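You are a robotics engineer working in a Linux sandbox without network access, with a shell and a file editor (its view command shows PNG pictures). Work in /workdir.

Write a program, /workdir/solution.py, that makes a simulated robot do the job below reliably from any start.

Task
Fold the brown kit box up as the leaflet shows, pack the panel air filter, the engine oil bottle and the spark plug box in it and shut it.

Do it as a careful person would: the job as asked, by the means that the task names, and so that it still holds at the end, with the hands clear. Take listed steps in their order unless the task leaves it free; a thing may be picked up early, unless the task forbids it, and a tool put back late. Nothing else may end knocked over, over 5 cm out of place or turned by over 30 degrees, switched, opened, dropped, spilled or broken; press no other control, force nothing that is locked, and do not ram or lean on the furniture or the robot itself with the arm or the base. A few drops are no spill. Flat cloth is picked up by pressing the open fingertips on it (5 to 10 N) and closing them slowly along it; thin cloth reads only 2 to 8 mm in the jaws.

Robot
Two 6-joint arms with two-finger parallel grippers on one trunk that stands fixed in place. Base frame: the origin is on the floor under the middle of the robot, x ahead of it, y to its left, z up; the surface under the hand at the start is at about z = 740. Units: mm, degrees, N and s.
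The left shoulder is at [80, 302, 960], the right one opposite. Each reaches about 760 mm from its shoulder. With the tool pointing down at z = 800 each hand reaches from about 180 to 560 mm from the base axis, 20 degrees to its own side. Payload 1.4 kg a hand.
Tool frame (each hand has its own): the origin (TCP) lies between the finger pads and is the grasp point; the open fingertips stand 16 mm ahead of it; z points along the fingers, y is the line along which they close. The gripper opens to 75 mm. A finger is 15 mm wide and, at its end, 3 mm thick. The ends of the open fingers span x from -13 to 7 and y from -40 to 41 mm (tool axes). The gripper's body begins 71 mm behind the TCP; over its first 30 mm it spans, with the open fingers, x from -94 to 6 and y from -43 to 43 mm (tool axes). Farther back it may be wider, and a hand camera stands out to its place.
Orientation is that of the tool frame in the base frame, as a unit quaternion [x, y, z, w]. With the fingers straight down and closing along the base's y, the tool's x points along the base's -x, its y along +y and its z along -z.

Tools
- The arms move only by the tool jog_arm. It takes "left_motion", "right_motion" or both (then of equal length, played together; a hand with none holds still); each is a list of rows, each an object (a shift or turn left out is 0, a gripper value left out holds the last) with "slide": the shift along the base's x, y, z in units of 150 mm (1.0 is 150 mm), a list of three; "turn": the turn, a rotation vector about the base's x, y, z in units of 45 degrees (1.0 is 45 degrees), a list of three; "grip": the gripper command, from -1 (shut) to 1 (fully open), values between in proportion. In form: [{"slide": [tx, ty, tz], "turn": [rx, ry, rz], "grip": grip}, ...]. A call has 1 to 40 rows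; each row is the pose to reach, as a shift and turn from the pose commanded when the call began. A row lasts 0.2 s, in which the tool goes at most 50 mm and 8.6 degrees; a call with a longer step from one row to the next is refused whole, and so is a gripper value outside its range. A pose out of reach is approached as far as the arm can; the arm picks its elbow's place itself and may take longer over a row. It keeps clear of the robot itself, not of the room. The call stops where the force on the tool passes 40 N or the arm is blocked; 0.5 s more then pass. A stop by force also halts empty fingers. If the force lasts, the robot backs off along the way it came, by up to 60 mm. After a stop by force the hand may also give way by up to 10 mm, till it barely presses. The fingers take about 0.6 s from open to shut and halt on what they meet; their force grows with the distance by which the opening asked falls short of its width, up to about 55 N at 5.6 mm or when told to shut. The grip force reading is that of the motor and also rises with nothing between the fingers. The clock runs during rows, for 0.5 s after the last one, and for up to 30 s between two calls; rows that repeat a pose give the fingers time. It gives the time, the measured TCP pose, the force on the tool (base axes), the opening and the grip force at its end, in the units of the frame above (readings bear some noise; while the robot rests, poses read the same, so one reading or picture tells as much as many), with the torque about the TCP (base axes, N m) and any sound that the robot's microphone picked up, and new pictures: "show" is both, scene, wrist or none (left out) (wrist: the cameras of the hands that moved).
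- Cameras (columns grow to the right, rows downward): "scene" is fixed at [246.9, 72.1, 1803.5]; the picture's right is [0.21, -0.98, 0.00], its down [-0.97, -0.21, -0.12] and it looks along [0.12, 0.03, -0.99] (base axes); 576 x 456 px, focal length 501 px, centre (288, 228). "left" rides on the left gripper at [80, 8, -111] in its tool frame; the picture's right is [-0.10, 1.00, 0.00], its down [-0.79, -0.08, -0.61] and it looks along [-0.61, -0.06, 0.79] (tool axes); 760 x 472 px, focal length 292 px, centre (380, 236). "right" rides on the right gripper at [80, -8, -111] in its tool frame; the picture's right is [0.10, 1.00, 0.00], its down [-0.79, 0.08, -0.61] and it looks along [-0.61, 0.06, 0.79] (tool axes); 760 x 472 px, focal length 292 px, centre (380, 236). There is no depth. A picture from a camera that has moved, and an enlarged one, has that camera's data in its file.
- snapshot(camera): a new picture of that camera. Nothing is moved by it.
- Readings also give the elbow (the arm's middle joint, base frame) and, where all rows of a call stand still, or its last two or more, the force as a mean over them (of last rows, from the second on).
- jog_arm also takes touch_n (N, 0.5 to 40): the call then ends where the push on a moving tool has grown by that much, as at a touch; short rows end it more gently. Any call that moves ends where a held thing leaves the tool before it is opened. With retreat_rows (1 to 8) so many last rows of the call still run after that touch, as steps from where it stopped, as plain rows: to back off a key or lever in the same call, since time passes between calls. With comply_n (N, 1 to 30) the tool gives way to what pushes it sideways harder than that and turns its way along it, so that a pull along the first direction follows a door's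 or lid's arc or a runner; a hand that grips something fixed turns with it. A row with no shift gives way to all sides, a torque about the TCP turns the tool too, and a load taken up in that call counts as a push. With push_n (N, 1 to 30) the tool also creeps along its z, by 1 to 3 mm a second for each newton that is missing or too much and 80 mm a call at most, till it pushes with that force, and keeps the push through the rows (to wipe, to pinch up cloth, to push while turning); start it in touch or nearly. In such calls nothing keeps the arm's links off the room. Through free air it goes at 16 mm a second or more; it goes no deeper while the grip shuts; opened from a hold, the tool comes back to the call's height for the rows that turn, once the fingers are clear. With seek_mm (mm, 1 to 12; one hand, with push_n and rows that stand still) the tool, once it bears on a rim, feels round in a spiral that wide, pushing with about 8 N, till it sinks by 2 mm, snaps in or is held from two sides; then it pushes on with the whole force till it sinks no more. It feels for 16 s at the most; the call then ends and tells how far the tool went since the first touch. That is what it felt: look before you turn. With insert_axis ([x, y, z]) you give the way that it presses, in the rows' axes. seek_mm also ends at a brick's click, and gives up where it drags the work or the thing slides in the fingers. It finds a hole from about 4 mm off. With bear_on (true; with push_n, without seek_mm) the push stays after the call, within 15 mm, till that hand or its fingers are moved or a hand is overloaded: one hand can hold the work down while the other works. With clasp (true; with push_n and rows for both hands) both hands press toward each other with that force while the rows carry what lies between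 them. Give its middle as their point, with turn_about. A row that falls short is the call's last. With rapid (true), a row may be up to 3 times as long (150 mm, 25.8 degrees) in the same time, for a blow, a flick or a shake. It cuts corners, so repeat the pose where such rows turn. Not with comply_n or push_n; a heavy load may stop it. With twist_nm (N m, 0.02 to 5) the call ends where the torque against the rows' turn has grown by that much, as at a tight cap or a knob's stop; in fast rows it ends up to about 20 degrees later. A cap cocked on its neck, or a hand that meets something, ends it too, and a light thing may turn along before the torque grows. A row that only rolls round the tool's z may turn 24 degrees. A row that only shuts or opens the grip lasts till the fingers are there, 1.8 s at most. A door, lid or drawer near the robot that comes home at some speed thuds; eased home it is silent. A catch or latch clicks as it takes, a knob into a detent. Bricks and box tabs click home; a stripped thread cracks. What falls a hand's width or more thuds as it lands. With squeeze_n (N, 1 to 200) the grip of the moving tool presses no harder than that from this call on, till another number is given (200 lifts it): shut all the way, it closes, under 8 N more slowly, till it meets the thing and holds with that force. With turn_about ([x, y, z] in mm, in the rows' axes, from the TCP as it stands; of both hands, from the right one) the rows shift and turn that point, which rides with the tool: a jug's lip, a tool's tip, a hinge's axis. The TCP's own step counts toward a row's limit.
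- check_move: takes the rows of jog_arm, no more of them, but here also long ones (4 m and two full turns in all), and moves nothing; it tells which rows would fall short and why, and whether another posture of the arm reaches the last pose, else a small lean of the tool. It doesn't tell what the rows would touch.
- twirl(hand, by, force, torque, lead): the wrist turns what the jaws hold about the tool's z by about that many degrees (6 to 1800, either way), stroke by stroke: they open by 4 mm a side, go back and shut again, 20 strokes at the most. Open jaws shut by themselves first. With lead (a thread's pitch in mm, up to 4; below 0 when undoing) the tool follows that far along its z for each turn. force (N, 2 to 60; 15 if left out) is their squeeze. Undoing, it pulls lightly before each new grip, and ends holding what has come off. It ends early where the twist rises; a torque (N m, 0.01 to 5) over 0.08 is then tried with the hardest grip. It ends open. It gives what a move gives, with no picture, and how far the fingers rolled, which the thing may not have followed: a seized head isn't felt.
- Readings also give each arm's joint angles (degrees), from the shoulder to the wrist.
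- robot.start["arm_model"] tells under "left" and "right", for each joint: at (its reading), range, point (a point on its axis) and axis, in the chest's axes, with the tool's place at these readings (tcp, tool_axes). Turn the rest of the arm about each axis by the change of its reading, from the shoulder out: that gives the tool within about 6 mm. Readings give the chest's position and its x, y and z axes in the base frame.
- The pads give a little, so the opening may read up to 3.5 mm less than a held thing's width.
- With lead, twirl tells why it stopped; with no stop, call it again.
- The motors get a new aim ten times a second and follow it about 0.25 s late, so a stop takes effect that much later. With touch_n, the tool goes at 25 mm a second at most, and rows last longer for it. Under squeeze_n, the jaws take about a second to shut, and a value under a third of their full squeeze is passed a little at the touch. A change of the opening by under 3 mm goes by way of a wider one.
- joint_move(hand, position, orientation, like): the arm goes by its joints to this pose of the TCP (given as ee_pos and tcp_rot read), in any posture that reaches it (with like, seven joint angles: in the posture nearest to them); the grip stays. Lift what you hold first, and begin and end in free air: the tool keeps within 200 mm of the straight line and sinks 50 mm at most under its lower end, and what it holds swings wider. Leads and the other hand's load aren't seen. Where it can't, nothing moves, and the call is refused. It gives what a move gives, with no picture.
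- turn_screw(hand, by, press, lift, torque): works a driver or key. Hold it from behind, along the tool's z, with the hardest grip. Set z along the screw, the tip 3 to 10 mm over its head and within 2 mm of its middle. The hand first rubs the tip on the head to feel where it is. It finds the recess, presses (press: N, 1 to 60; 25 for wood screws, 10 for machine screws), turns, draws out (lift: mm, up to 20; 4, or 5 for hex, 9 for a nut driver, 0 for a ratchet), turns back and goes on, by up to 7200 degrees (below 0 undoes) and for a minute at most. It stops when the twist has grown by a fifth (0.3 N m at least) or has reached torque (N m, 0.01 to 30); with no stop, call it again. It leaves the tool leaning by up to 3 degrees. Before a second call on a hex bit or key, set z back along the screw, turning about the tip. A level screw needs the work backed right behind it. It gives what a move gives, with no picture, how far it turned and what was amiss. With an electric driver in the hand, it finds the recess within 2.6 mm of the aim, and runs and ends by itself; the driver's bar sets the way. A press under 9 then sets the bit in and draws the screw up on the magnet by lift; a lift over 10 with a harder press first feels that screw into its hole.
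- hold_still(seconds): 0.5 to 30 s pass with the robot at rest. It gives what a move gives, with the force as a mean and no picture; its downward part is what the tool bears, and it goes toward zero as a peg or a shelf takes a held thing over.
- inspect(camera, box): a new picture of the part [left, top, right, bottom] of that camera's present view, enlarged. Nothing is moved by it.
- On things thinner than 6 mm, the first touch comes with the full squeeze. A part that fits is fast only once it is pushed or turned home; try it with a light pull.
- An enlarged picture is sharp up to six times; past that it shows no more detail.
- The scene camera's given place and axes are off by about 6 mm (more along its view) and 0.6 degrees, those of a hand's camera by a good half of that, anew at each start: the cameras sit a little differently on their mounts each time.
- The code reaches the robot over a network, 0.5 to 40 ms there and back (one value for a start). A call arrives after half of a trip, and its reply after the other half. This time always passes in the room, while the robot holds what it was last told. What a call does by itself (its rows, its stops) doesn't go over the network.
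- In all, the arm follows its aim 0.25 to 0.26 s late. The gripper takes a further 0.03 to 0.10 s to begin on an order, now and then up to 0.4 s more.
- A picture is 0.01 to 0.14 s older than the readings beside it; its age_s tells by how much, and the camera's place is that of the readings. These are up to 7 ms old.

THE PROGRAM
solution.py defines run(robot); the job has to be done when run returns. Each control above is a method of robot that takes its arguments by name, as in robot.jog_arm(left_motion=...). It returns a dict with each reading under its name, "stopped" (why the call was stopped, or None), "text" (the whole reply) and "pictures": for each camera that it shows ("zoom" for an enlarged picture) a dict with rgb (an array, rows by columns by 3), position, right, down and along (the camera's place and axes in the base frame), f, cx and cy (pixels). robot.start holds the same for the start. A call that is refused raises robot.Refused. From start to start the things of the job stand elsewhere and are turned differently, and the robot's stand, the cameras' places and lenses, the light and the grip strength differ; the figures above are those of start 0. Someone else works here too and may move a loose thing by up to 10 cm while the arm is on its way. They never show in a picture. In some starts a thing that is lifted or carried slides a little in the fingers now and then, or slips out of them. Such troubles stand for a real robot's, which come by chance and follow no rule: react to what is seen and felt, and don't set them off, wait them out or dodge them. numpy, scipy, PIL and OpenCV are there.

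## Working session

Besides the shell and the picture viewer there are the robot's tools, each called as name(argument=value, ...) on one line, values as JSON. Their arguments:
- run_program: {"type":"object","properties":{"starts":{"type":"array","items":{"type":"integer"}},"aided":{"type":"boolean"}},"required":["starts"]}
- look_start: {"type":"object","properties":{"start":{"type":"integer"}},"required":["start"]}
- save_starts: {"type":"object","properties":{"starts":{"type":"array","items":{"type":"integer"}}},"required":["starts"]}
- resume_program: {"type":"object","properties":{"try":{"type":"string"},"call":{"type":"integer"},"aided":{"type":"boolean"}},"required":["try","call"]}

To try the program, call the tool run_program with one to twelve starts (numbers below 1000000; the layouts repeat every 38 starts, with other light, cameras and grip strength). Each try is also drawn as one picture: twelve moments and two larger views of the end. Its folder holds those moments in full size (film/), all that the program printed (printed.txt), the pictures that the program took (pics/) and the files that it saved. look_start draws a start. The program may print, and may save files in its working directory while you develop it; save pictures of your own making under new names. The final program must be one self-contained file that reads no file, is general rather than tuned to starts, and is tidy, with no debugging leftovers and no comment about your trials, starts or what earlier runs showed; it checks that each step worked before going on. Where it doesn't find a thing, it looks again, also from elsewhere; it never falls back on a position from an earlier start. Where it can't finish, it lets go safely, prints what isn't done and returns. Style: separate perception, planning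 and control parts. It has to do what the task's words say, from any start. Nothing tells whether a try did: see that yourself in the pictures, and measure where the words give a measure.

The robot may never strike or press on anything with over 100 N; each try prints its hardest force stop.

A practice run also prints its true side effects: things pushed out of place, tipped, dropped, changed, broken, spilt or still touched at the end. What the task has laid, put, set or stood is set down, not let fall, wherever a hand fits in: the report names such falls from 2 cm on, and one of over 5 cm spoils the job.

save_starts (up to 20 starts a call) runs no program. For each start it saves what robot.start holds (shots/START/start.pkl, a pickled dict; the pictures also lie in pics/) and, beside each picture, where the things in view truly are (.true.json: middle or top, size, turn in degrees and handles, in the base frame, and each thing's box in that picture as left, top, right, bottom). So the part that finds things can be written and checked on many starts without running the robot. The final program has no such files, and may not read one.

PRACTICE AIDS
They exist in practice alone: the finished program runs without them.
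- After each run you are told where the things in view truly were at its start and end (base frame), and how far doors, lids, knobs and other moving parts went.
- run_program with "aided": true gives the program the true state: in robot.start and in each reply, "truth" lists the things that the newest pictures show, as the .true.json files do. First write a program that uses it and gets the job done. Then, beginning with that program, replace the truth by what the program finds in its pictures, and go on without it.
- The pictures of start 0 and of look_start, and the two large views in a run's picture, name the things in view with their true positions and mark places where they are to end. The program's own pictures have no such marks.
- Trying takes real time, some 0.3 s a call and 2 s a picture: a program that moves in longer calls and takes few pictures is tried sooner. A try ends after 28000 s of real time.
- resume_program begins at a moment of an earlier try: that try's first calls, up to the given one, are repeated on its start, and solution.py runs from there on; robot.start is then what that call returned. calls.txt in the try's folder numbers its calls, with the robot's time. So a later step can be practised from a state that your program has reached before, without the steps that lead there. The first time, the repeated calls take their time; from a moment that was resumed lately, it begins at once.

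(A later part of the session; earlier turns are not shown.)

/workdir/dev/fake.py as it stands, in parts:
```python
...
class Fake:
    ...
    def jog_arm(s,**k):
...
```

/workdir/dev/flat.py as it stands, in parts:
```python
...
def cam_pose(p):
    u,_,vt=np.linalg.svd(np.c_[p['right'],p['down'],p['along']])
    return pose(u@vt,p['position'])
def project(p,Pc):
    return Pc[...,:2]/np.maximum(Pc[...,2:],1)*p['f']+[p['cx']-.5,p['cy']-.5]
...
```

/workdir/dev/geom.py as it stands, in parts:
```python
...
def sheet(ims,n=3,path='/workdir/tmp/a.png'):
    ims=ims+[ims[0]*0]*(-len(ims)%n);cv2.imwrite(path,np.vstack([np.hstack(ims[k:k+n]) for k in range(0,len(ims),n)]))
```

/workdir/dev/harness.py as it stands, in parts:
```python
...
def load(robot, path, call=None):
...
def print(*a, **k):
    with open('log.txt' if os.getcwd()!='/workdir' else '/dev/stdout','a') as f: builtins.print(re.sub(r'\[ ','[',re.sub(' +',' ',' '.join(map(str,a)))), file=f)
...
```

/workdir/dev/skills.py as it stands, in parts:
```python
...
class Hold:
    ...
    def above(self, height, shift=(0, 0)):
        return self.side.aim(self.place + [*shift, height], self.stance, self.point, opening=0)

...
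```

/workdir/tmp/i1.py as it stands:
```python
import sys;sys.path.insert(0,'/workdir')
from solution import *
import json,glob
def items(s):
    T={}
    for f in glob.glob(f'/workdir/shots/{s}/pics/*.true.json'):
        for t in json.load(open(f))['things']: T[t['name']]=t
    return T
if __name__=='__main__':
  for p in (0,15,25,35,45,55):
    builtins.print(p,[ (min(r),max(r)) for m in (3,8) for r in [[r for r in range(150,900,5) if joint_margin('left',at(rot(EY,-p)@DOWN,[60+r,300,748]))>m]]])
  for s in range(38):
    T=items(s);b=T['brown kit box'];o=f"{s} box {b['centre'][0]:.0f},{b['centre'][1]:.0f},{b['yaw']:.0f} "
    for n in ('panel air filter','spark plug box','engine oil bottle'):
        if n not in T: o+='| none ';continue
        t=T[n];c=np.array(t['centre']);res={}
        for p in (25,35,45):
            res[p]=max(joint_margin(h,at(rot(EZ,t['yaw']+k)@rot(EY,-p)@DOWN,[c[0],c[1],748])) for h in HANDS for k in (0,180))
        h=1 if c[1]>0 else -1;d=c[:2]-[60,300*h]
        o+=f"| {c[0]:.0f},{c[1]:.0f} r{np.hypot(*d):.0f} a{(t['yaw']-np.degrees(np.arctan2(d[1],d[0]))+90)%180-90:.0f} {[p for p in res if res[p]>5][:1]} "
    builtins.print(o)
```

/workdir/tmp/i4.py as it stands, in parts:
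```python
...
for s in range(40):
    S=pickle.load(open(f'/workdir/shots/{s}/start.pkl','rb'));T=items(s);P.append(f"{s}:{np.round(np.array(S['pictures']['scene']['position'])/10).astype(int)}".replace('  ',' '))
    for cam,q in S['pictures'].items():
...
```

```bash
mkdir -p /workdir/src; cd /workdir/src
cat > a_geometry.py <<'E'
"""Folds the kit box from its flat blank, packs the three service parts and shuts the lid.

The parts below are: models (geometry, arm, box), perception, planning, control (arms, skills) and the job.
Units are mm, degrees, N and s. A pose is a 4 x 4 matrix, in the base frame unless something else is said.
"""
import itertools
import re
from typing import NamedTuple

import cv2
import numpy as np
from scipy.optimize import least_squares
from scipy.spatial.transform import Rotation

# ======================================================================================================
# Models: geometry
# ======================================================================================================

EX, EY, EZ = np.eye(3)
TABLE = 740.0


def sin(degrees):
    return np.sin(np.radians(degrees))


def cos(degrees):
    return np.cos(np.radians(degrees))


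def unit(v):
    return v / (np.linalg.norm(v, axis=-1, keepdims=True) + 1e-9)


def rotvec(v):
    return cv2.Rodrigues(np.asarray(v, float))[0]


def rot(axis, degrees):
    return rotvec(np.asarray(axis, float) * np.radians(degrees))


def log_rot(R):
    return Rotation.from_matrix(R).as_rotvec()


def pose(R=np.eye(3), place=(0, 0, 0)):
    T = np.eye(4)
    T[:3, :3], T[:3, 3] = R, place
    return T


def inv(T):
    return pose(T[:3, :3].T, -T[:3, :3].T @ T[:3, 3])


def apply(T, points):
    return np.asarray(points, float) @ T[:3, :3].T + T[:3, 3]


def hinge(point, axis, degrees):
    R = rot(axis, degrees)
    return pose(R, point - R @ np.asarray(point, float))


def planar(x, y, yaw, z=0.0):
    return pose(rot(EZ, yaw), [x, y, z])


def yaw_of(T):
    return np.degrees(np.arctan2(T[1, 0], T[0, 0]))


def raised(T, height):
    return pose(place=height * EZ) @ T


def drawn_back(T, distance):
    return T @ pose(place=-distance * EZ)


def small_pose(x):
    return pose(rotvec(np.radians(x[3:6])), x[:3])


def pose_gap(A, B):
    """The shift and the turn from A to B, in A's axes."""
    D = inv(A) @ B
    return np.r_[D[:3, 3], np.degrees(log_rot(D[:3, :3]))]


def apart(A, B):
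    """The distance and the angle between two poses."""
    return np.linalg.norm(pose_gap(A, B).reshape(2, 3), axis=1)


def blend(A, B, t):
    return A @ small_pose(t * pose_gap(A, B))


def at_height(points, z=0.0):
    return np.concatenate([points, np.full(np.shape(points)[:-1] + (1,), z)], axis=-1)


E
cat > b_arm.py <<'E'
# ======================================================================================================
# Models: the arms
# ======================================================================================================

HANDS = ("left", "right")
SIDE = {"left": 1.0, "right": -1.0}
SHOULDER = {hand: np.array([60, 300 * s, 960]) for hand, s in SIDE.items()}
DOWN = np.diag([-1.0, 1.0, -1.0])
TIP = (0, 0, 16)
JOINT_LOW = np.array([-148, -88, 25, -88, 2, -110.0])
JOINT_HIGH = np.array([173, 118, 175, 88, 178, 110.0])
JOINT_ZERO = np.array([0, 0, 90, 0, 90, 0.0])
JOINT_POINTS = np.array([[0, 0, 0], [20, 0, 0], [20, 0, 264], [265, 0, 324], [339, 0, 324], [374.3, 0, 324]])
LINK_MASSES = ((1, 1.5, (20, 0, 132)), (2, 1.0, (140, 0, 318)), (3, 0.47, (320, 0, 360)),
               (4, 0.4, (342, 0, 326)), (5, 0.7, (420, 0, 320)))
MOTOR_GIVE = np.array([0.17, 0.15, 0.11, 3.4, 4.3, 4.8])  # degrees per N m, seen in the readings
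LINK_GIVE = np.array([0.12, 0.03, 0.10, 0.35, 0.4, 0.45])  # degrees per N m, not seen in them
DEAD_BAND = np.array([0.08, 0.18, 0.16, 0.3, 0.33, 0.35])  # degrees by which friction holds a joint back
HAND_CORNERS = np.array([(x, y * s, z) for s in (1, -1) for x, y, z in (
    (6, 0, 16), (6, 45, -55), (-94, 45, -55), (-94, 45, -101), (6, 45, -101), (97, 22, -104), (97, 22, -134),
    (-10, 35, -190))], float)


def other(hand):
    return HANDS[hand == "left"]


def tool_at(R, place, point=TIP):
    """The pose of the tool, turned by R, that brings one of its points to a place."""
    return pose(R, np.asarray(place, float) - R @ np.asarray(point, float))


def joint_axes(hand):
    return np.array([-SIDE[hand] * EZ, EY, EY, EY, SIDE[hand] * EZ, -SIDE[hand] * EX])


def link_poses(hand, q):
    turns = map(hinge, JOINT_POINTS + SHOULDER[hand], joint_axes(hand), q - JOINT_ZERO)
    return list(itertools.accumulate(turns, np.matmul))


def forward(hand, q):
    return link_poses(hand, q)[-1] @ pose(np.c_[-EZ, EY, EX], SHOULDER[hand] + [505.3, 0, 280])


def inverse(hand, T):
    """The joint angles for a pose of the tool, or None where it is out of reach."""
    s = SIDE[hand]
    wrist = apply(T, [-44, 0, -166.3]) - SHOULDER[hand]
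    heading = np.degrees(np.arctan2(wrist[1], wrist[0]))
    R = rot(EZ, -heading) @ T[:3, :3]
    swing = np.degrees(np.arcsin(np.clip(R[1, 2], -1, 1)))
    pitch = np.degrees(np.arctan2(-R[2, 2], R[0, 2]))
    rest = rot(EZ, -swing) @ rot(EY, -pitch) @ R
    roll = np.degrees(np.arctan2(rest[2, 1], rest[1, 1]))
    out, up = np.hypot(wrist[0], wrist[1]) - 20 - 74 * cos(pitch), wrist[2] + 74 * sin(pitch)
    upper, fore, span = 264.0, np.hypot(245, 60), np.hypot(out, up)
    if not abs(upper - fore) < span < upper + fore:
        return None
    lean = np.degrees(np.arctan2(out, up) - np.arccos((upper**2 + span**2 - fore**2) / (2 * upper * span)))
    elbow = np.degrees(np.arccos((span**2 - upper**2 - fore**2) / (2 * upper * fore)) + np.arctan2(60, 245))
    return np.array([-s * heading, lean, elbow, pitch - lean - elbow + 90, 90 + s * swing, -s * roll])


def joint_lines(hand, links):
    points = [apply(link, point) for link, point in zip(links, JOINT_POINTS + SHOULDER[hand])]
    return np.array(points), np.array([link[:3, :3] @ axis for link, axis in zip(links, joint_axes(hand))])


def joint_torques(hand, q, wrench):
    """The joint torques (N m) that match a force and a torque (N mm) at the TCP."""
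    points, axes = joint_lines(hand, link_poses(hand, q))
    return np.c_[np.cross(axes, forward(hand, q)[:3, 3] - points), axes] @ wrench / 1000


def gravity_torques(hand, q):
    links = link_poses(hand, q)
    points, axes = joint_lines(hand, links)
    torques, borne, moment = np.zeros(6), 0.0, np.zeros(3)
    for j, mass, centre in LINK_MASSES[::-1]:
        borne += mass
        moment += mass * apply(links[j], SHOULDER[hand] + centre)
        lever = moment - borne * points[j]
        torques[j] = 9.81e-3 * (lever[0] * axes[j, 1] - lever[1] * axes[j, 0])
    return torques


class ArmModel:
    """Where an arm's tool and camera truly are for given motor readings, learnt from views of the blank.

    The parameters are the shoulder's pose, the joints' offsets, the camera's mount and the joints' sag.
    """
    MEAN = np.r_[np.zeros(18), 0, 0.02, 0.06, 0.4, 0.3, 0]
    SPREAD = np.r_[20, 20, 10, 1, 1, 0.3, 2, 1, 1, 4, 4, 4, 4, 4, 6, 0.35, 0.35, 0.35, 0.01, 0.02, 0.04, 0.1, 0.2, 0.01]
    PLAY = np.array([0, 0, 0, 0.08, 0.08, 0])
    VIEW_NOISE = np.array([0.5, 0.5, 0.4, 0.12, 0.12, 0.12])

    def __init__(self, hand, given_mount):
        self.hand, self.given_mount = hand, given_mount
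        self.set(self.MEAN)

    def set(self, x):
        foot = pose(place=SHOULDER[self.hand] - 40 * EZ)
        self.x, self.offsets, self.sag = x, x[6:12], x[18:]
        self.base = foot @ small_pose(x[:6]) @ inv(foot)
        self.mount = self.given_mount @ small_pose(x[12:18])

    def bend(self, torques):
        return self.offsets + self.sag * torques + self.PLAY * np.tanh(torques / 0.03)

    def tool(self, q, torques=None):
        torques = gravity_torques(self.hand, q) if torques is None else torques
        return self.base @ forward(self.hand, q + self.bend(torques))

    def joints(self, T):
        q = inverse(self.hand, inv(self.base) @ T)
        return None if q is None else q - self.bend(gravity_torques(self.hand, q - self.offsets))

    def reaches(self, T, margin=5):
        """Whether a pose lies within the joints' ranges and keeps the hand off the robot's own base plate."""
        q = inverse(self.hand, inv(self.base) @ T)
        if q is None or min(*(q - self.offsets - JOINT_LOW), *(JOINT_HIGH - q + self.offsets)) < margin:
            return False
        corners = apply(T, HAND_CORNERS)
        return np.hypot((corners[:, 0] - 150).clip(0), (abs(corners[:, 2] - 830) - 45).clip(0)).min() > 25

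    def learn(self, views):
        """Fits the parameters to pairs of joint readings and measured camera poses."""
        loads = [gravity_torques(self.hand, q) for q, _ in views]

        def misfit(x):
            self.set(x)
            gaps = [pose_gap(self.tool(q, load), camera @ inv(self.mount)) for (q, camera), load in zip(views, loads)]
            return np.r_[np.ravel(gaps / self.VIEW_NOISE), (x - self.MEAN) / self.SPREAD]

        self.set(least_squares(misfit, self.x + 1e-3, method="lm", x_scale=self.SPREAD).x)


E
cat > c_box.py <<'E'
# ======================================================================================================
# Models: the box and the parts
# ======================================================================================================
# The box's frame lies in the middle of its floor, x toward its right wall and y toward the lid.

CARD = 2.8
WALL, LID, TUCK = 58.0, 114.5, 52.3


class Panel(NamedTuple):
    parent: str
    crease: tuple
    axis: np.ndarray
    outline: np.ndarray


def mirrored(half):
    return np.array(half + [(-x, y) for x, y in half[::-1]], float)


def build_panels():
    notched = [(4, -107), (9.7, -112.3), (11.2, -117.4), (90, -117.4), (90, -59)]
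    rounded = [(77.8, 231.5), (77.8, 262), (75.8, 270), (70.3, 278), (63.7, 282.2), (56, 283.8)]
    panels = {"floor": Panel("", (0, 0, 0), EX, mirrored([(93.2, -59), (93.2, 59)])),
              "front": Panel("floor", (0, -59, 0), -EX, mirrored(notched)),
              "back": Panel("floor", (0, 59, 0), EX, mirrored([(90, 59), (90, 117)])),
              "lid": Panel("back", (0, 117, 0), EX, mirrored([(82, 117), (82, 231.5)])),
              "tuck": Panel("lid", (0, 231.5, 0), EX, mirrored(rounded))}
    ear = [(90, 62.7), (141.4, 62.7), (145.3, 66.4), (145.3, 99.4), (120, 113.4), (90, 115.3)]
    wing = [(82, 120.3), (91, 121.8), (98.5, 125.4), (107, 132.4), (115.6, 142.3), (123.2, 154), (131.3, 168.5),
            (131.3, 208.4), (82, 226)]
    for side, s in (("left ", -1), ("right ", 1)):
        for name, parent, x, outline in (
                ("front ear", "front", 90, [(x, -y) for x, y in ear[::-1]]),
                ("back ear", "back", 90, ear),
                ("wing", "lid", 82, wing),
                ("outer", "floor", 93.2, [(93.2, -60.7), (151.2, -60.7), (151.2, 60.7), (93.2, 60.7)]),
                ("rim", side + "outer", 151.2, [(151.2, -56.6), (158, -56.6), (158, 56.6), (151.2, 56.6)]),
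                ("inner", side + "rim", 158, [(158, -56.6), (214.9, -53.4), (214.9, 53.4), (158, 56.6)])):
            panels[side + name] = Panel(parent, (s * x, 0, 0), -s * EY, (np.array(outline, float) * [s, 1])[::s])
    return panels


def build_outline():
    """The cut edge of the flat blank."""
    flank = [(90.5, -117.4), (91.5, -115.3), (120, -113.4), (145.3, -99.4), (145.3, -66.4), (141.4, -62.7),
             (100, -62.7), (100, -60.7), (152.6, -60.7), (152.6, -56.6), (214.9, -53.4), (214.9, -43),
             (218, -40.5), (218, -22), (214.9, -19)]
    return mirrored([(4, -107), (9.7, -112.3), (11.2, -117.4)] + flank + [(x, -y) for x, y in flank[::-1]]
                    + [(83, 117.6)] + PANELS["right wing"].outline.tolist() + [(82.9, 232.3)]
                    + PANELS["tuck"].outline[:6].tolist())


PANELS = build_panels()
OUTLINE = build_outline()


def panel_poses(box, folds):
    """The pose of each panel, given the angle of each crease; a panel keeps its coordinates of the flat blank."""
    poses = {}
    for name, panel in PANELS.items():
        poses[name] = poses.get(panel.parent, box) @ hinge(panel.crease, panel.axis, folds.get(name, 0))
    return poses


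def panel_corners(box, folds):
    return [apply(T, at_height(PANELS[name].outline)) for name, T in panel_poses(box, folds).items()]


class Part(NamedTuple):
    """A thing to pack: the size of its coloured body, the length of its cap, and its place to the left in the box."""
    name: str
    size: tuple
    cap: float
    slot: float


PARTS = (Part("panel air filter", (72, 48, 20), 0, 44),
         Part("engine oil bottle", (72, 44, 24), 16, -46),
         Part("spark plug box", (85, 24, 24), 0, -2))


E
cd ..; cat > tmp/i5.py <<'E'
from i1 import *
ims=[]
for s in range(40):
    S=pickle.load(open(f'/workdir/shots/{s}/start.pkl','rb'));T=items(s);n='engine oil bottle'
    for cam in HANDS:
        q=S['pictures'][cam];C=cam_pose(q);c=np.array(T[n]['centre']);P=apply(inv(C),c);u,w=project(q,P)
        d=unit(C[:3,3]-c)
        if 60<u<700 and 50<w<200 and d[2]>.9:
            X,Y=np.meshgrid(np.arange(-60,60,.4),np.arange(40,-40,-.4));uv=project(q,apply(inv(C)@pose(rot(EZ,T[n]['yaw']),c),np.dstack([X*1.5,Y*1.5,X*0+6]))).astype('f4')
            ims.append(cv2.remap(q['rgb'],uv[...,0],uv[...,1],2)[...,::-1])
sheet(ims[:8],4)
E
cd tmp; python3 i5.py
```

```text
(no output)
```

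View /workdir/tmp/a.png

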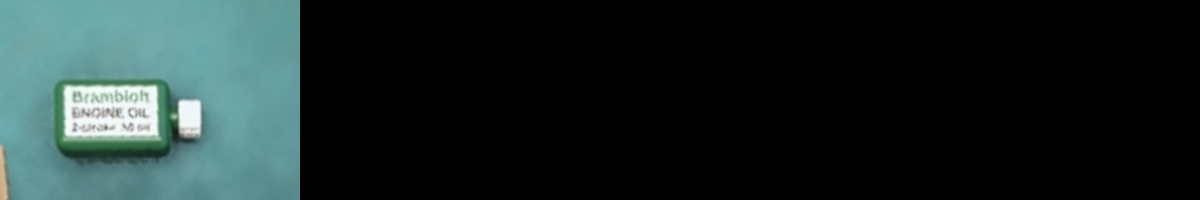

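```bash
cd /workdir/src; sed -i 's/(72, 44, 24), 16, -46/(70, 44, 24), 18, -46/' c_box.py
cat > d_see.py <<'E'
# ======================================================================================================
# Perception: pictures, the flat blank, the parts and the table
# ======================================================================================================

# Ranges of log(red / green) and log(blue / green), counted from the table's own colour.
TINTS = {"table": ((-0.25, 0.25), (-0.16, 0.2)), "card": ((0.42, 0.95), (-0.7, -0.13)),
         "white": ((0.25, 0.65), (-0.12, 0.2)), "panel air filter": ((1.0, 4), (-1.2, 0)),
         "engine oil bottle": ((-3, 0.05), (-1.2, -0.19)), "spark plug box": ((0.3, 1.0), (-5, -0.8))}
CELL = 4.0
GRID = np.dstack(np.meshgrid(np.arange(-150, 1100, CELL), np.arange(-800, 800, CELL)))


class Picture:
    """A picture with its camera's pose. Taking colours relative to the table removes the camera's colour cast."""

    def __init__(self, data, camera):
        self.camera, self.f, self.centre = camera, data["f"], np.array([data["cx"], data["cy"]]) - 0.5
        self.light = np.log(cv2.GaussianBlur(data["rgb"].astype("f4"), (0, 0), 0.7) + 4)
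        chroma = self.light[..., ::2] - self.light[..., 1:2]
        teal = (chroma[..., 0] < -0.15) & (abs(chroma[..., 1]) < 0.3) & (self.light[..., 1] > 4.2)
        self.tint = chroma - (np.median(chroma[teal], axis=0) if teal.mean() > 0.02 else np.float32([-0.42, -0.03]))
        self.masks = {}

    def mask(self, name):
        if name not in self.masks:
            low, high = np.transpose(TINTS[name])
            self.masks[name] = ((cv2.inRange(self.tint, low, high) > 0) & (self.light.max(2) > 3.7)).astype("f4")
        return self.masks[name]

    def project(self, points):
        seen = apply(inv(self.camera), points)
        return seen[..., :2] / np.maximum(seen[..., 2:], 1) * self.f + self.centre

    def on_plane(self, pixels, z):
        rays = at_height((pixels - self.centre) / self.f, 1) @ self.camera[:3, :3].T
        return self.camera[:3, 3] + rays * (z - self.camera[2, 3]) / np.minimum(rays[..., 2:], -1e-3)

    def scale(self, points):
        """Pixels per mm at these points."""
        return self.f / np.maximum(apply(inv(self.camera), points)[..., 2], 30)

    def from_above(self, name):
        return sample(self.mask(name), self.project(at_height(GRID, TABLE + CARD)))


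def sample(image, pixels):
    return cv2.remap(image, pixels.clip(-9, 9999).astype("f4"), None, cv2.INTER_LINEAR)


def camera_pose(data):
    u, _, vt = np.linalg.svd(np.c_[data["right"], data["down"], data["along"]])
    return pose(u @ vt, data["position"])


def edge_samples(polygon, step):
    """Evenly spaced points on a polygon's edges, with the outward normals."""
    points, normals = [], []
    for a, b in zip(polygon, np.roll(polygon, -1, 0)):
        count = int(np.linalg.norm(b - a) / step + 0.25)
        points += [a + (k + 0.5) / count * (b - a) for k in range(count)]
        normals += [unit((b - a)[::-1] * [1, -1])] * count
    return np.array(points), np.array(normals)


def search_blank(picture, yaws):
    """The rough pose of the flat blank: its outline is matched with the table as seen from above."""
    seen = 1.3 * picture.from_above("card") - 0.7 * picture.from_above("table") - 0.3
    half, found = int(320 / CELL), []
    for yaw in yaws:
        shape = np.zeros((2 * half + 1, 2 * half + 1), "f4")
        cv2.fillPoly(shape, [np.int32(16 * (OUTLINE @ rot(EZ, yaw)[:2, :2].T / CELL + half))], 1, shift=4)
        template = 2 * shape - cv2.dilate(shape, np.ones((11, 11), "u1"))
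        _, score, _, (column, row) = cv2.minMaxLoc(cv2.matchTemplate(seen, template, cv2.TM_CCORR))
        found.append((score, *GRID[row + half, column + half], yaw))
    return planar(*max(found)[1:], TABLE + CARD / 2)


def match_outline(picture, blank, reach):
    """Points of the blank's cut edge, the pixels within reach where card meets table, and weighted normals."""
    points, normals = edge_samples(OUTLINE, 6)
    points, normals = apply(blank, at_height(points, CARD / 2)), at_height(normals) @ blank[:3, :3].T
    pixels = picture.project(points)
    across = unit(picture.project(points + np.cross(EZ, normals)) - pixels)[:, ::-1] * [-1, 1]
    steps = np.arange(-reach - 5, reach + 5.1, 0.5)
    lines = pixels[:, None] + steps[:, None] * across[:, None]
    drop = -np.gradient(np.exp(sample(picture.light, lines)[..., 0]), axis=1)
    card, table = (sample(picture.mask(name), lines) > 0.7 for name in ("card", "table"))
    score = drop * (np.roll(card, 6, 1) & np.roll(table, -9, 1) & (abs(steps) <= reach)) / (1 + (steps / reach) ** 2)
    rows, best = np.arange(len(points)), score.argmax(1).clip(1, len(steps) - 2)
    before, peak, after = (drop[rows, best + k] for k in (-1, 0, 1))
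    offsets = steps[best] + 0.5 * np.clip((before - after) / (2 * (before - 2 * peak + after) - 1e-6), -1, 1)
    eye = picture.camera[:3, 3] - points
    cut_face = ((eye * normals).sum(1) / eye[:, 2]).clip(0, 3) * CARD * picture.scale(points)
    good = score[rows, best] > 2
    return points[good], (pixels + offsets[:, None] * across)[good], (across / (1 + cut_face[:, None]))[good]


def fit_blank(picture, blank, reaches):
    """Refines the blank's place on the table; None where too little of its edge is seen."""
    for reach in reaches:
        points, pixels, normals = match_outline(picture, blank, reach)
        if len(points) < 60:
            return None
        points = apply(inv(blank), points)
        fit = least_squares(lambda x: ((picture.project(apply(blank @ planar(*x), points)) - pixels) * normals).sum(1),
                            np.zeros(3), loss="cauchy", f_scale=reach / 6)
        blank = blank @ planar(*fit.x)
    return blank


def fit_camera(picture, blank, reaches, spread=(100, 100, 100, 20, 20, 20)):
    """The pose of the camera that sees the blank as the picture shows it; None where the outline doesn't fit."""
    guess, x = picture.camera, np.zeros(6)

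    def misfit(x):
        picture.camera = guess @ small_pose(x)
        return np.r_[((picture.project(points) - pixels) * normals).sum(1), x / spread * reach / 8]

    for reach in reaches:
        points, pixels, normals = match_outline(picture, blank, reach)
        if len(points) < 50:
            return None
        x = least_squares(misfit, x, loss="cauchy", f_scale=reach / 8, x_scale=spread).x
    return picture.camera if np.median(abs(misfit(x))) < 0.6 else None


def fit_part(picture, pixels, size, level):
    """Lays a block of this size on a level so that its outline fits these pixels. Gives the misfit and its pose."""
    directions = np.array([(cos(a), sin(a)) for a in range(0, 360, 15)]).T
    corners = np.array(list(itertools.product((-0.5, 0.5), (-0.5, 0.5), (0.1, 1)))) * size
    extent = (pixels @ directions).max(0) + 0.5
    centre, sides, yaw = cv2.minAreaRect(picture.on_plane(pixels, level + size[2] / 2)[:, :2].astype("f4"))
    scale = picture.scale([*centre, level])

    def misfit(x):
        return ((picture.project(apply(planar(*x, level), corners)) @ directions).max(0) - extent) / scale

    fits = [least_squares(misfit, [*centre, yaw + turn], method="lm") for turn in (0, 90)]
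    best = min(fits, key=lambda fit: fit.cost)
    return np.sqrt(np.mean(best.fun**2)), planar(*best.x, level)


class Sighting(NamedTuple):
    """A part as it lies: the pose of the middle of its underside, x along its length, and its size."""
    misfit: float
    pose: np.ndarray
    size: np.ndarray

    def corners(self, margin=0.0):
        square = np.array([(-1, -1), (1, -1), (1, 1), (-1, 1)])
        return apply(self.pose, at_height(square * (self.size[:2] / 2 + margin)))


def find_part(picture, part, level=TABLE):
    """The best sighting of a part that lies flat or on its edge, or None."""
    mask = cv2.morphologyEx(picture.mask(part.name), cv2.MORPH_OPEN, np.ones((2, 2), "u1")) * picture.mask(part.name)
    _, labels, stats, _ = cv2.connectedComponentsWithStats(cv2.dilate(mask.astype("u1"), np.ones((7, 7), "u1")))
    length, width, height = part.size
    found = []
    for label in 1 + np.argsort(-stats[1:, cv2.CC_STAT_AREA])[:4]:
        pixels = cv2.convexHull(cv2.findNonZero(mask * (labels == label))).reshape(-1, 2)
        for size, doubt in (((length, width, height), 0), ((length, height, width), 1.5)):
            misfit, T = fit_part(picture, pixels, size, level)
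            ends = [[(s * (length / 2 + x), 0, 0.7 * size[2]) for x in range(6, 18)] for s in (1, -1)]
            white = sample(picture.mask("white"), picture.project(apply(T, ends))).mean(1)
            T = T @ planar(np.sign(white[0] - white[1]) * part.cap / 2, 0, 0)
            if misfit < 4.5 and np.hypot(*T[:2, 3]) < 950:
                found.append(Sighting(misfit + doubt, T, np.add(size, [part.cap, 0, 0])))
    return min(found, key=lambda sighting: sighting.misfit, default=None)


def footprint(points, margin=0.0):
    """The cells of the table's grid that lie within a margin of the convex hull of some points."""
    cells = np.zeros(GRID.shape[:2], "u1")
    cv2.fillPoly(cells, [cv2.convexHull(np.int32((np.asarray(points)[:, :2] - GRID[0, 0]) / CELL + 0.5))], 1)
    return distance_from(cells) <= margin


def distance_from(cells):
    return CELL * cv2.distanceTransform(np.uint8(cells == 0), cv2.DIST_L2, 5)


def on_grid(values, points):
    return sample(values, (np.atleast_2d(points)[None, :, :2] - GRID[0, 0]) / CELL)[0]


def map_table(pictures, things):
    """The cells where the table is bare, or would be without the given things (each an array of points)."""
    bare = np.uint8(sum(picture.from_above("table") > 0.5 for picture in pictures) > 0)
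    _, labels, stats, _ = cv2.connectedComponentsWithStats(cv2.medianBlur(bare, 5))
    bare = (labels > 0) & (stats[labels, cv2.CC_STAT_AREA] > 0.1 * stats[1:, cv2.CC_STAT_AREA].max())
    covered = np.any([footprint(points, 25) for points in things], axis=0)
    return cv2.medianBlur(np.uint8(footprint(GRID[bare]) & (bare | covered)), 7) > 0


E
cat > g_control.py <<'E'
# ======================================================================================================
# Control: moving the arms and looking
# ======================================================================================================

class Mishap(Exception):
    """A step could not go on as planned."""


class Arms:
    """Moves the soft arms along paths of aims, making up for their sag, their friction and the forces asked."""

    def __init__(self, robot):
        self.robot, self.reply, self.clicks = robot, robot.start, 0
        self.model, self.command, self.goal, self.lead = {}, {}, {}, {}
        for hand in HANDS:
            self.model[hand] = ArmModel(hand, inv(self.reading(hand)) @ camera_pose(robot.start["pictures"][hand]))
            self.rebase(hand, 75)

    def reading(self, hand):
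        return pose(Rotation.from_quat(self.reply[hand + "_tcp_rot"]).as_matrix(), self.reply[hand + "_ee_pos"])

    def joints(self, hand):
        q = inverse(hand, self.reading(hand))
        return np.delete(self.reply[hand + "_joint angles"], 2) if q is None else q

    def force(self, hand):
        return np.array(self.reply.get(hand + "_mean force", self.reply[hand + "_wrist_force"]))

    def opening(self, hand):
        return self.reply[hand + "_opening"]

    def where(self, hand):
        return self.model[hand].tool(self.joints(hand))

    def rebase(self, hand, opening):
        """Starts afresh from where the arm has come to rest."""
        self.command[hand], self.goal[hand] = self.reading(hand), Aim(self.where(hand), opening=opening)
        self.lead[hand] = self.joints(hand), np.zeros(6)

    def order(self, hand, aim):
        """The pose to command so that the tool gets to its aim."""
        q = self.model[hand].joints(aim.T)
        if q is None:
            raise Mishap(f"a place is out of the {hand} hand's reach")
        before, lead = self.lead[hand]
        lead = np.clip(lead + 2 * (q - before), -DEAD_BAND, DEAD_BAND)
        self.lead[hand] = q, lead
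        return forward(hand, q + lead + joint_torques(hand, q, aim.wrench) * (MOTOR_GIVE + LINK_GIVE))

    def call(self, control, **arguments):
        try:
            self.reply = control(**arguments)
        except self.robot.Refused as refusal:
            raise Mishap(refusal) from refusal
        self.clicks += str(self.reply.get("heard")).count("click")
        return self.reply["stopped"]

    def swing(self, hand, T):
        """A long move through free air."""
        command, opening = self.order(hand, Aim(T)), self.goal[hand].opening
        stop = self.call(self.robot.joint_move, hand=hand, position=command[:3, 3].tolist(),
                         orientation=Rotation.from_matrix(command[:3, :3]).as_quat().tolist(),
                         like=np.insert(self.lead[hand][0], 2, 0).tolist())
        if stop:
            self.rebase(hand, opening)
            raise Mishap(stop)
        self.command[hand], self.goal[hand] = command, Aim(T, opening=opening)

    def rest(self):
        for hand in HANDS:
            if apart(self.goal[hand].T, REST[hand]).max() > 0.1:
                self.swing(hand, REST[hand])

    def move(self, paths, speed=150.0, settle=0, carrying=False):
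        """Moves each hand through its aim or list of aims; the lists of two hands are played in step."""
        rows = self.interpolate(paths, min(speed / 5, 42))
        rows = {hand: aims + aims[-1:] * settle for hand, aims in rows.items()}
        while all(rows.values()):
            done, stop = self.play({hand: aims[:40] for hand, aims in rows.items()})
            rows = {hand: aims[done:] for hand, aims in rows.items()}
            if stop:
                for hand, aims in rows.items():
                    self.rebase(hand, self.goal[hand].opening)
                    aims[:0] = [self.goal[hand].toward(aim, t) for aim in aims[:1] for t in (0.25, 0.5, 0.75)]
                if carrying or "left the tool" not in stop:
                    raise Mishap(stop)

    def interpolate(self, paths, step):
        rows = {hand: [self.goal[hand]] for hand in paths}
        for aims in zip(*(path if isinstance(path, list) else [path] for path in paths.values())):
            legs = [(done[-1], aim if isinstance(aim, Aim) else Aim(aim)) for done, aim in zip(rows.values(), aims)]
            count = max(start.rows_to(end, step) for start, end in legs)
            for done, (start, end) in zip(rows.values(), legs):
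                done += [start.toward(end, (k + 1) / count) for k in range(count)]
        return {hand: done[1:] for hand, done in rows.items()}

    def play(self, rows):
        """One call of jog_arm. Gives the number of rows done and why it stopped, if it did."""
        orders = {hand: [self.order(hand, aim) for aim in aims] for hand, aims in rows.items()}
        motions = {hand + "_motion": [{"slide": ((T - self.command[hand])[:3, 3] / 150).tolist(),
                                       "turn": (log_rot((T @ inv(self.command[hand]))[:3, :3]) * 4 / np.pi).tolist(),
                                       "grip": aim.opening / 37.5 - 1} for T, aim in zip(orders[hand], aims)]
                   for hand, aims in rows.items()}
        stop = self.call(self.robot.jog_arm, **motions)
        last_row = re.search(r"row (\d+)", stop or "")
        for hand, aims in rows.items():
            done = int(last_row[1]) if last_row else len(aims)
            self.command[hand], self.goal[hand] = orders[hand][done - 1], aims[done - 1]
        return done, stop or next((key for key in self.reply if "out of reach" in key), None)

    def grip(self, hand, opening, squeeze=200):
        stop = self.call(self.robot.jog_arm, squeeze_n=squeeze, **{hand + "_motion": [{"grip": opening / 37.5 - 1}]})
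        self.goal[hand].opening = opening
        if stop:
            self.rebase(hand, opening)

    def wait(self, seconds):
        self.call(self.robot.hold_still, seconds=seconds)

    def feel_table(self, poses):
        """Lowers the fingertips from just above the given poses; tells how much higher than there the table is."""
        self.move({hand: raised(T, 3) for hand, T in poses.items()}, speed=40)
        free, levels = {hand: self.force(hand)[2] for hand in poses}, {}
        for depth in (2.5, 4.5, 7):
            feeling = [hand for hand in poses if hand not in levels]
            if feeling:
                self.move({hand: raised(poses[hand], -depth) for hand in feeling}, speed=20)
            for hand in feeling:
                push, height = self.force(hand)[2] - free[hand], self.where(hand)[2, 3] - poses[hand][2, 3]
                if push > 3.5 or height + depth > 1.8 or depth == 7:
                    levels[hand] = height + 0.08 * push
        return levels

    def withdraw(self):
        """Lets go of whatever the hands hold and takes them back the way their fingers point."""
        for hand in HANDS:
            if apart(self.goal[hand].T, REST[hand]).max() > 0.1:
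                for retreat in (lambda T: T, lambda T: raised(drawn_back(T, 50), 10), lambda T: raised(T, 90)):
                    try:
                        self.move({hand: Aim(retreat(self.where(hand)), opening=min(self.opening(hand) + 10, 75))},
                                  speed=80, settle=1)
                    except Mishap as mishap:
                        print(f"While the {hand} hand withdrew: {mishap}")
        self.rest()


class World:
    """What is known of the box, the parts and the table, and the looks that keep it up to date."""
    CALIBRATION_VIEWS = ((15, 0, 0), (15, 0, 70), (15, 0, -70), (30, 50, 0), (30, -50, 30), (40, 0, 90), (40, 0, -90))

    def __init__(self, robot):
        self.robot, self.arms = robot, Arms(robot)
        self.lenses = {name: (data["f"], np.array([data["cx"], data["cy"]]))
                       for name, data in robot.start["pictures"].items()}
        self.scene = camera_pose(robot.start["pictures"]["scene"])
        self.box, self.folds, self.table, self.bench = None, dict.fromkeys(PANELS, 0.0), None, None
        self.parts = {}

    def camera(self, name):
        return self.scene if name == "scene" else self.arms.where(name) @ self.arms.model[name].mount

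    def snapshot(self, name):
        return Picture(self.robot.snapshot(camera=name)["pictures"][name], self.camera(name))

    def zoom(self, name, points):
        """An enlarged picture that takes in the given points."""
        camera, (f, centre) = self.camera(name), self.lenses[name]
        seen = apply(inv(camera), points)
        pixels = seen[:, :2] / np.maximum(seen[:, 2:], 1) * f + centre
        low = np.clip(pixels.min(0) - 12, 0, 2 * centre - 40)
        high = np.clip(pixels.max(0) + 12, low + 40, 2 * centre)
        reply = self.robot.inspect(camera=name, box=np.r_[low, high].astype(int).tolist())
        return Picture(reply["pictures"]["zoom"], camera)

    def locate_blank(self):
        self.arms.rest()
        for name in ("scene", *HANDS):
            blank = search_blank(self.snapshot(name), range(0, 360, 4))
            picture = self.zoom("scene", apply(blank, at_height(OUTLINE)))
            blank = fit_blank(picture, blank, (25, 12, 8, 4))
            if blank is not None:
                return blank, picture
        raise Mishap("the flat blank isn't seen")

    def calibrate(self):
        """Uses the flat blank as a gauge for the scene camera and both arms. Tells whether it lay still."""
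        self.box, picture = self.locate_blank()
        scene = fit_camera(picture, self.box, (6, 3), spread=(6, 6, 12, 0.6, 0.6, 0.6))
        self.scene = self.scene if scene is None else scene
        for hand in HANDS:
            self.calibrate_arm(hand)
        return apart(self.box, self.locate_blank()[0]).max() < 1.5

    def calibrate_arm(self, hand):
        model, views = self.arms.model[hand], []
        for view in self.CALIBRATION_VIEWS + (None,):
            self.arms.swing(hand, viewing_pose(model, apply(self.box, [0, 40, 0]), *view) if view else REST[hand])
            self.arms.wait(0.7)
            picture = self.snapshot(hand)
            if not views:
                rough = search_blank(picture, yaw_of(self.box) + np.arange(-12, 13, 3))
                picture.camera = self.box @ inv(rough) @ picture.camera
            camera = fit_camera(picture, self.box, (40, 25, 12, 6, 3) if view else (6, 3))
            if camera is not None:
                views.append((self.arms.joints(hand), camera))
                model.learn(views)
        if len(views) < 5:
            raise Mishap(f"the {hand} camera saw too little of the blank")

    def look(self, expected):
        """Clears the view and measures the box, starting from the folds that are expected."""
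        self.arms.rest()
        folds = {**self.folds, **expected}
        corners = np.concatenate(panel_corners(self.box, folds) + panel_corners(self.box, self.folds))
        pictures = [self.zoom(name, corners) for name in ("scene", *HANDS)]
        self.box, self.folds = fit_box(pictures, self.box, self.folds, expected)

    def survey(self, parts):
        """Finds these parts from above, and with the hands' cameras where that fails."""
        self.arms.rest()
        halves = [self.zoom("scene", at_height([(x, y * s) for x in (200, 800) for y in (-90, 620)], TABLE))
                  for s in (1, -1)]
        for part in parts:
            sightings = filter(None, (find_part(picture, part) for picture in halves))
            self.parts[part] = min(sightings, key=lambda seen: seen.misfit, default=None) or self.seek(part)

    def seek(self, part):
        for hand in HANDS[::-1] if part.slot < -20 else HANDS:
            for x, y in ((350, 330), (600, 330), (480, 60), (480, 560)):
                self.arms.swing(hand, viewing_pose(self.arms.model[hand], [x, y * SIDE[hand], TABLE], 20, height=270))
                sighting = find_part(self.snapshot(hand), part)
                if sighting:
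                    break
            self.arms.rest()
            if sighting:
                return sighting
        raise Mishap(f"the {part.name} isn't seen")


E
cat > f_plan.py <<'E'
# ======================================================================================================
# Planning: aims, places to work at, and grasps
# ======================================================================================================

class Aim:
    """A pose of the tool, the force that a point of it is to exert there, and the opening of the fingers."""

    def __init__(self, T, force=(0, 0, 0), point=TIP, opening=None):
        self.T, self.opening = T, opening
        self.wrench = np.r_[force, np.cross(T[:3, :3] @ np.asarray(point, float), force)]

    def toward(self, end, t):
        opening = self.opening if end.opening is None else self.opening + t * (end.opening - self.opening)
        between = Aim(blend(self.T, end.T, t), opening=float(np.clip(opening, 0, 75)))
        between.wrench = self.wrench + t * (end.wrench - self.wrench)
        return between

    def rows_to(self, end, step):
        (distance, angle), load = apart(self.T, end.T), np.linalg.norm((end.wrench - self.wrench)[:3])
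        return int(np.ceil(max((distance + 2 * load) / step, angle / min(7.0, step) + load / 8, 0.1)))


class Side:
    """One hand's view of the box: u away from the robot, v toward that hand's side, z up from the floor's creases."""

    def __init__(self, box, hand):
        yaw = yaw_of(box)
        self.hand, self.sign = hand, SIDE[hand]
        self.axes, self.centre = rot(EZ, yaw - 90 * round(yaw / 90)), box[:3, 3]

    def vector(self, v):
        return self.axes @ np.multiply(v, [1, self.sign, 1])

    def point(self, place):
        return self.centre + self.vector(place)

    def stance(self, pitch=0, lean=0, turn=0, roll=0, nod=0):
        """Pitch and nod point the fingers away from the robot, lean points them inward, roll is about them."""
        s = -self.sign
        tilt = rot(EY, -nod) @ rot(EX, s * lean) @ rot(EY, -pitch)
        return self.axes @ rot(EZ, s * turn) @ tilt @ rot(EZ, s * roll) @ DOWN

    def aim(self, place, stance, point=TIP, force=(0, 0, 0), opening=None):
        point = np.multiply(point, [1, self.sign, 1])
        return Aim(tool_at(self.stance(*stance), self.point(place), point), self.vector(force), point, opening)


REST = {hand: Side(pose(), hand).aim((235, 445, 950), (22, 22)).T for hand in HANDS}


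def viewing_pose(model, target, tilt, turn=0, roll=0, height=110):
    """A pose within reach from which the hand's camera has a target in view beyond the fingertips."""
    away = np.subtract(target, SHOULDER[model.hand])
    heading = np.degrees(np.arctan2(away[1], away[0]))
    for share, back in itertools.product((1, 0.7, 0.4, 0), range(0, 260, 10)):
        R = rot(EZ, heading + share * turn) @ rot(EY, -tilt) @ rot(EZ, share * (roll - turn)) @ DOWN
        T = tool_at(R, target - back * rot(EZ, heading)[:, 0], (-26, 0, 170))
        T[2, 3] = max(T[2, 3], TABLE + height)
        if model.reaches(T, 8):
            return T
    return REST[model.hand]


class Bench(NamedTuple):
    """The two poses of the box: crosswise, with the lid to the right, and facing, with the lid away from the robot."""
    crosswise: np.ndarray
    facing: np.ndarray


def plan_bench(table):
    """Puts the box as near the arms' best distance as it can be with its floor on the table and its flaps free."""
    room = distance_from(~table)

    def cost(x):
        under_floor, beyond = on_grid(room, [(x, 0)]), on_grid(room, [(x + 190, y) for y in (-40, 40)])
        return abs(x - 410) + 3 * max(0, 95 - under_floor.min()) + 6 * max(0, 42 - beyond.min())

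    x = min(range(370, 465, 5), key=cost)
    return Bench(planar(x, 0, 180, TABLE + CARD / 2), planar(max(x - 10, 425), 0, -90, TABLE + CARD / 2))


# Inner corners of the blank's outline, each with the direction that leads out of it.
NOOKS = {"notch": ((0, -112), (0, -1)), "front ear": ((151, -67), (0.7, -0.7)), "back ear": ((151, 67), (0.7, 0.7)),
         "wing": ((108, 124), (0.92, 0.4)), "tuck": ((88, 230), (0.8, 0.6))}
NOOK_PAIRS = (("front ear", "back ear"), ("front ear", "tuck"), ("front ear", "wing"), ("notch", "tuck"))


def slide_stations(blank, goal):
    middle = planar(0, 55, 0)
    return [blend(blank @ middle, goal @ middle, t) @ inv(middle) for t in np.linspace(0, 1, 13)]


def nook_poses(blank, nooks, gap, height=0):
    """Poses with each hand's shut fingertips on the table, a gap out of its nook."""
    poses = {}
    for hand, (corner, way_out) in nooks.items():
        place = apply(blank, [*(corner + gap * way_out), height - CARD / 2])
        tilt = np.clip((np.hypot(*(place - SHOULDER[hand])[:2]) - 420) / 4.5, 0, 50)
        poses[hand] = tool_at(rot(EY, -tilt) @ rot(EZ, -90 * SIDE[hand]) @ DOWN, place + 1.5 * sin(tilt) * EZ)
    return poses


def plan_slide(models, blank, goal, pairs):
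    """The two nooks by which the fingertips get the blank farthest toward the goal, and its poses on that way."""
    best, plan = 0, None
    for (first, second), mirror, hands in itertools.product(pairs, (1, -1), (HANDS, HANDS[::-1])):
        nooks = dict(zip(hands, (np.array(NOOKS[first]) * [mirror, 1], np.array(NOOKS[second]) * [-mirror, 1])))
        way, skew = [], 0
        for station in slide_stations(blank, goal):
            poses = nook_poses(station, nooks, 12, 45)
            across = unit(poses["left"][:3, 3] - poses["right"][:3, 3])[1]
            if across < 0.55 or not all(models[hand].reaches(T) for hand, T in poses.items()):
                break
            way, skew = way + [station], max(skew, 1 - across)
        score = len(way) - skew - 0.3 * (first == "notch" or second == "wing")
        if len(way) > 1 and score > best:
            best, plan = score, (nooks, way)
    return plan


PACKING_PITCH = 25


def hold_on_part(pitch, offset=0):
    """The tool's pose in a part's frame: fingers across its width, their tips just above its underside."""
    return tool_at(rot(EY, -pitch) @ DOWN, [offset, 0, 4.5 + 6 * abs(sin(pitch))])


def plan_grasps(models, lying, pitches):
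    """Yields each hand that can pick a part up, the part's frame that it takes it in, and its hold on it."""
    hands = HANDS if lying[1, 3] > 0 else HANDS[::-1]
    frames = sorted((lying, lying @ planar(0, 0, 180)), key=lambda T: -T[0, 0])
    for pitch, hand, frame in itertools.product(pitches, hands, frames):
        hold = hold_on_part(pitch, 15 * (pitch < 0))
        if all(models[hand].reaches(raised(frame @ hold, height)) for height in (0, 60)):
            yield hand, frame, hold


def busy_cells(blank, bench):
    """The part of the table that the blank and the hands sweep while the box is folded."""
    x = bench.crosswise[0, 3], bench.facing[0, 3]
    areas = [footprint([(u, v) for u in (x[0] - 140, max(x) + 70) for v in (-470, 400)]),
             footprint([(u, 0) for u in x], 240)]
    areas += [footprint(apply(station, at_height(OUTLINE)), 30) for station in slide_stations(blank, bench.crosswise)]
    return np.any(areas, axis=0)


def plan_parking(models, sighting, taken):
    """A grasp and a place off the taken cells to lay a part down, from where it can be packed later."""
    room, best, plan = distance_from(taken), -np.inf, None
    for hand, frame, hold in plan_grasps(models, sighting.pose, (PACKING_PITCH, 35, 12, 45, 0, -12)):
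        for reach, heading in itertools.product(range(380, 575, 15), range(-20, 60, 4)):
            place = SHOULDER[hand] + reach * rot(EZ, SIDE[hand] * heading)[:, 0]
            spot = planar(place[0], place[1], SIDE[hand] * heading / 2, TABLE)
            score = min(on_grid(room, apply(spot, [(-22, 0, 0), (22, 0, 0)])).min(), 50) - 0.02 * apart(frame, spot)[0]
            if score > best + 1 and all(models[hand].reaches(raised(spot @ hold, z), 8) for z in (0, 60)):
                best, plan = score, (hand, frame, hold, spot)
    return plan


def plan_pull(models, sighting):
    """The hand and the path of its shut fingertips that draw a part nearer from behind, or None."""
    centre = sighting.pose[:3, 3]
    hand = HANDS[int(centre[1] < 0)]
    away = (centre - SHOULDER[hand]) * [1, 1, 0]
    heading = rot(EZ, np.degrees(np.arctan2(away[1], away[0])))
    behind = np.min((sighting.size[:2] / 2 + 4) / (abs(sighting.pose[:2, :2].T @ heading[:2, 0]) + 1e-6))
    stroke = np.clip(np.linalg.norm(away) - 470, 40, 170)
    for pitch in range(25, 61, 5):
        R = heading @ rot(EY, -pitch) @ rot(EZ, -SIDE[hand] * np.interp(pitch, (40, 60), (0, 55))) @ DOWN
        start = behind + 8 + 14 * sin(pitch) / cos(pitch)
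        path = [tool_at(R, centre + heading @ [along, 0, z])
                for along, z in ((start - 20, 60), (start, 30), (start, 12), (start - stroke, 12), (start - stroke + 15, 60))]
        if all(models[hand].reaches(T, 3) for T in path):
            return hand, path
    return None


def slot_pose(box, part, size):
    """Where a part is set down in the box. Those at the walls are tipped inward, so the fingers clear the rim."""
    tip = 10 * np.sign(part.slot) * (abs(part.slot) > 20)
    return box @ planar(-part.slot, 2, 90, CARD / 2) @ hinge([0, -np.sign(tip) * size[1] / 2, 0], EX, tip)


E
```

```text
(no output)
```

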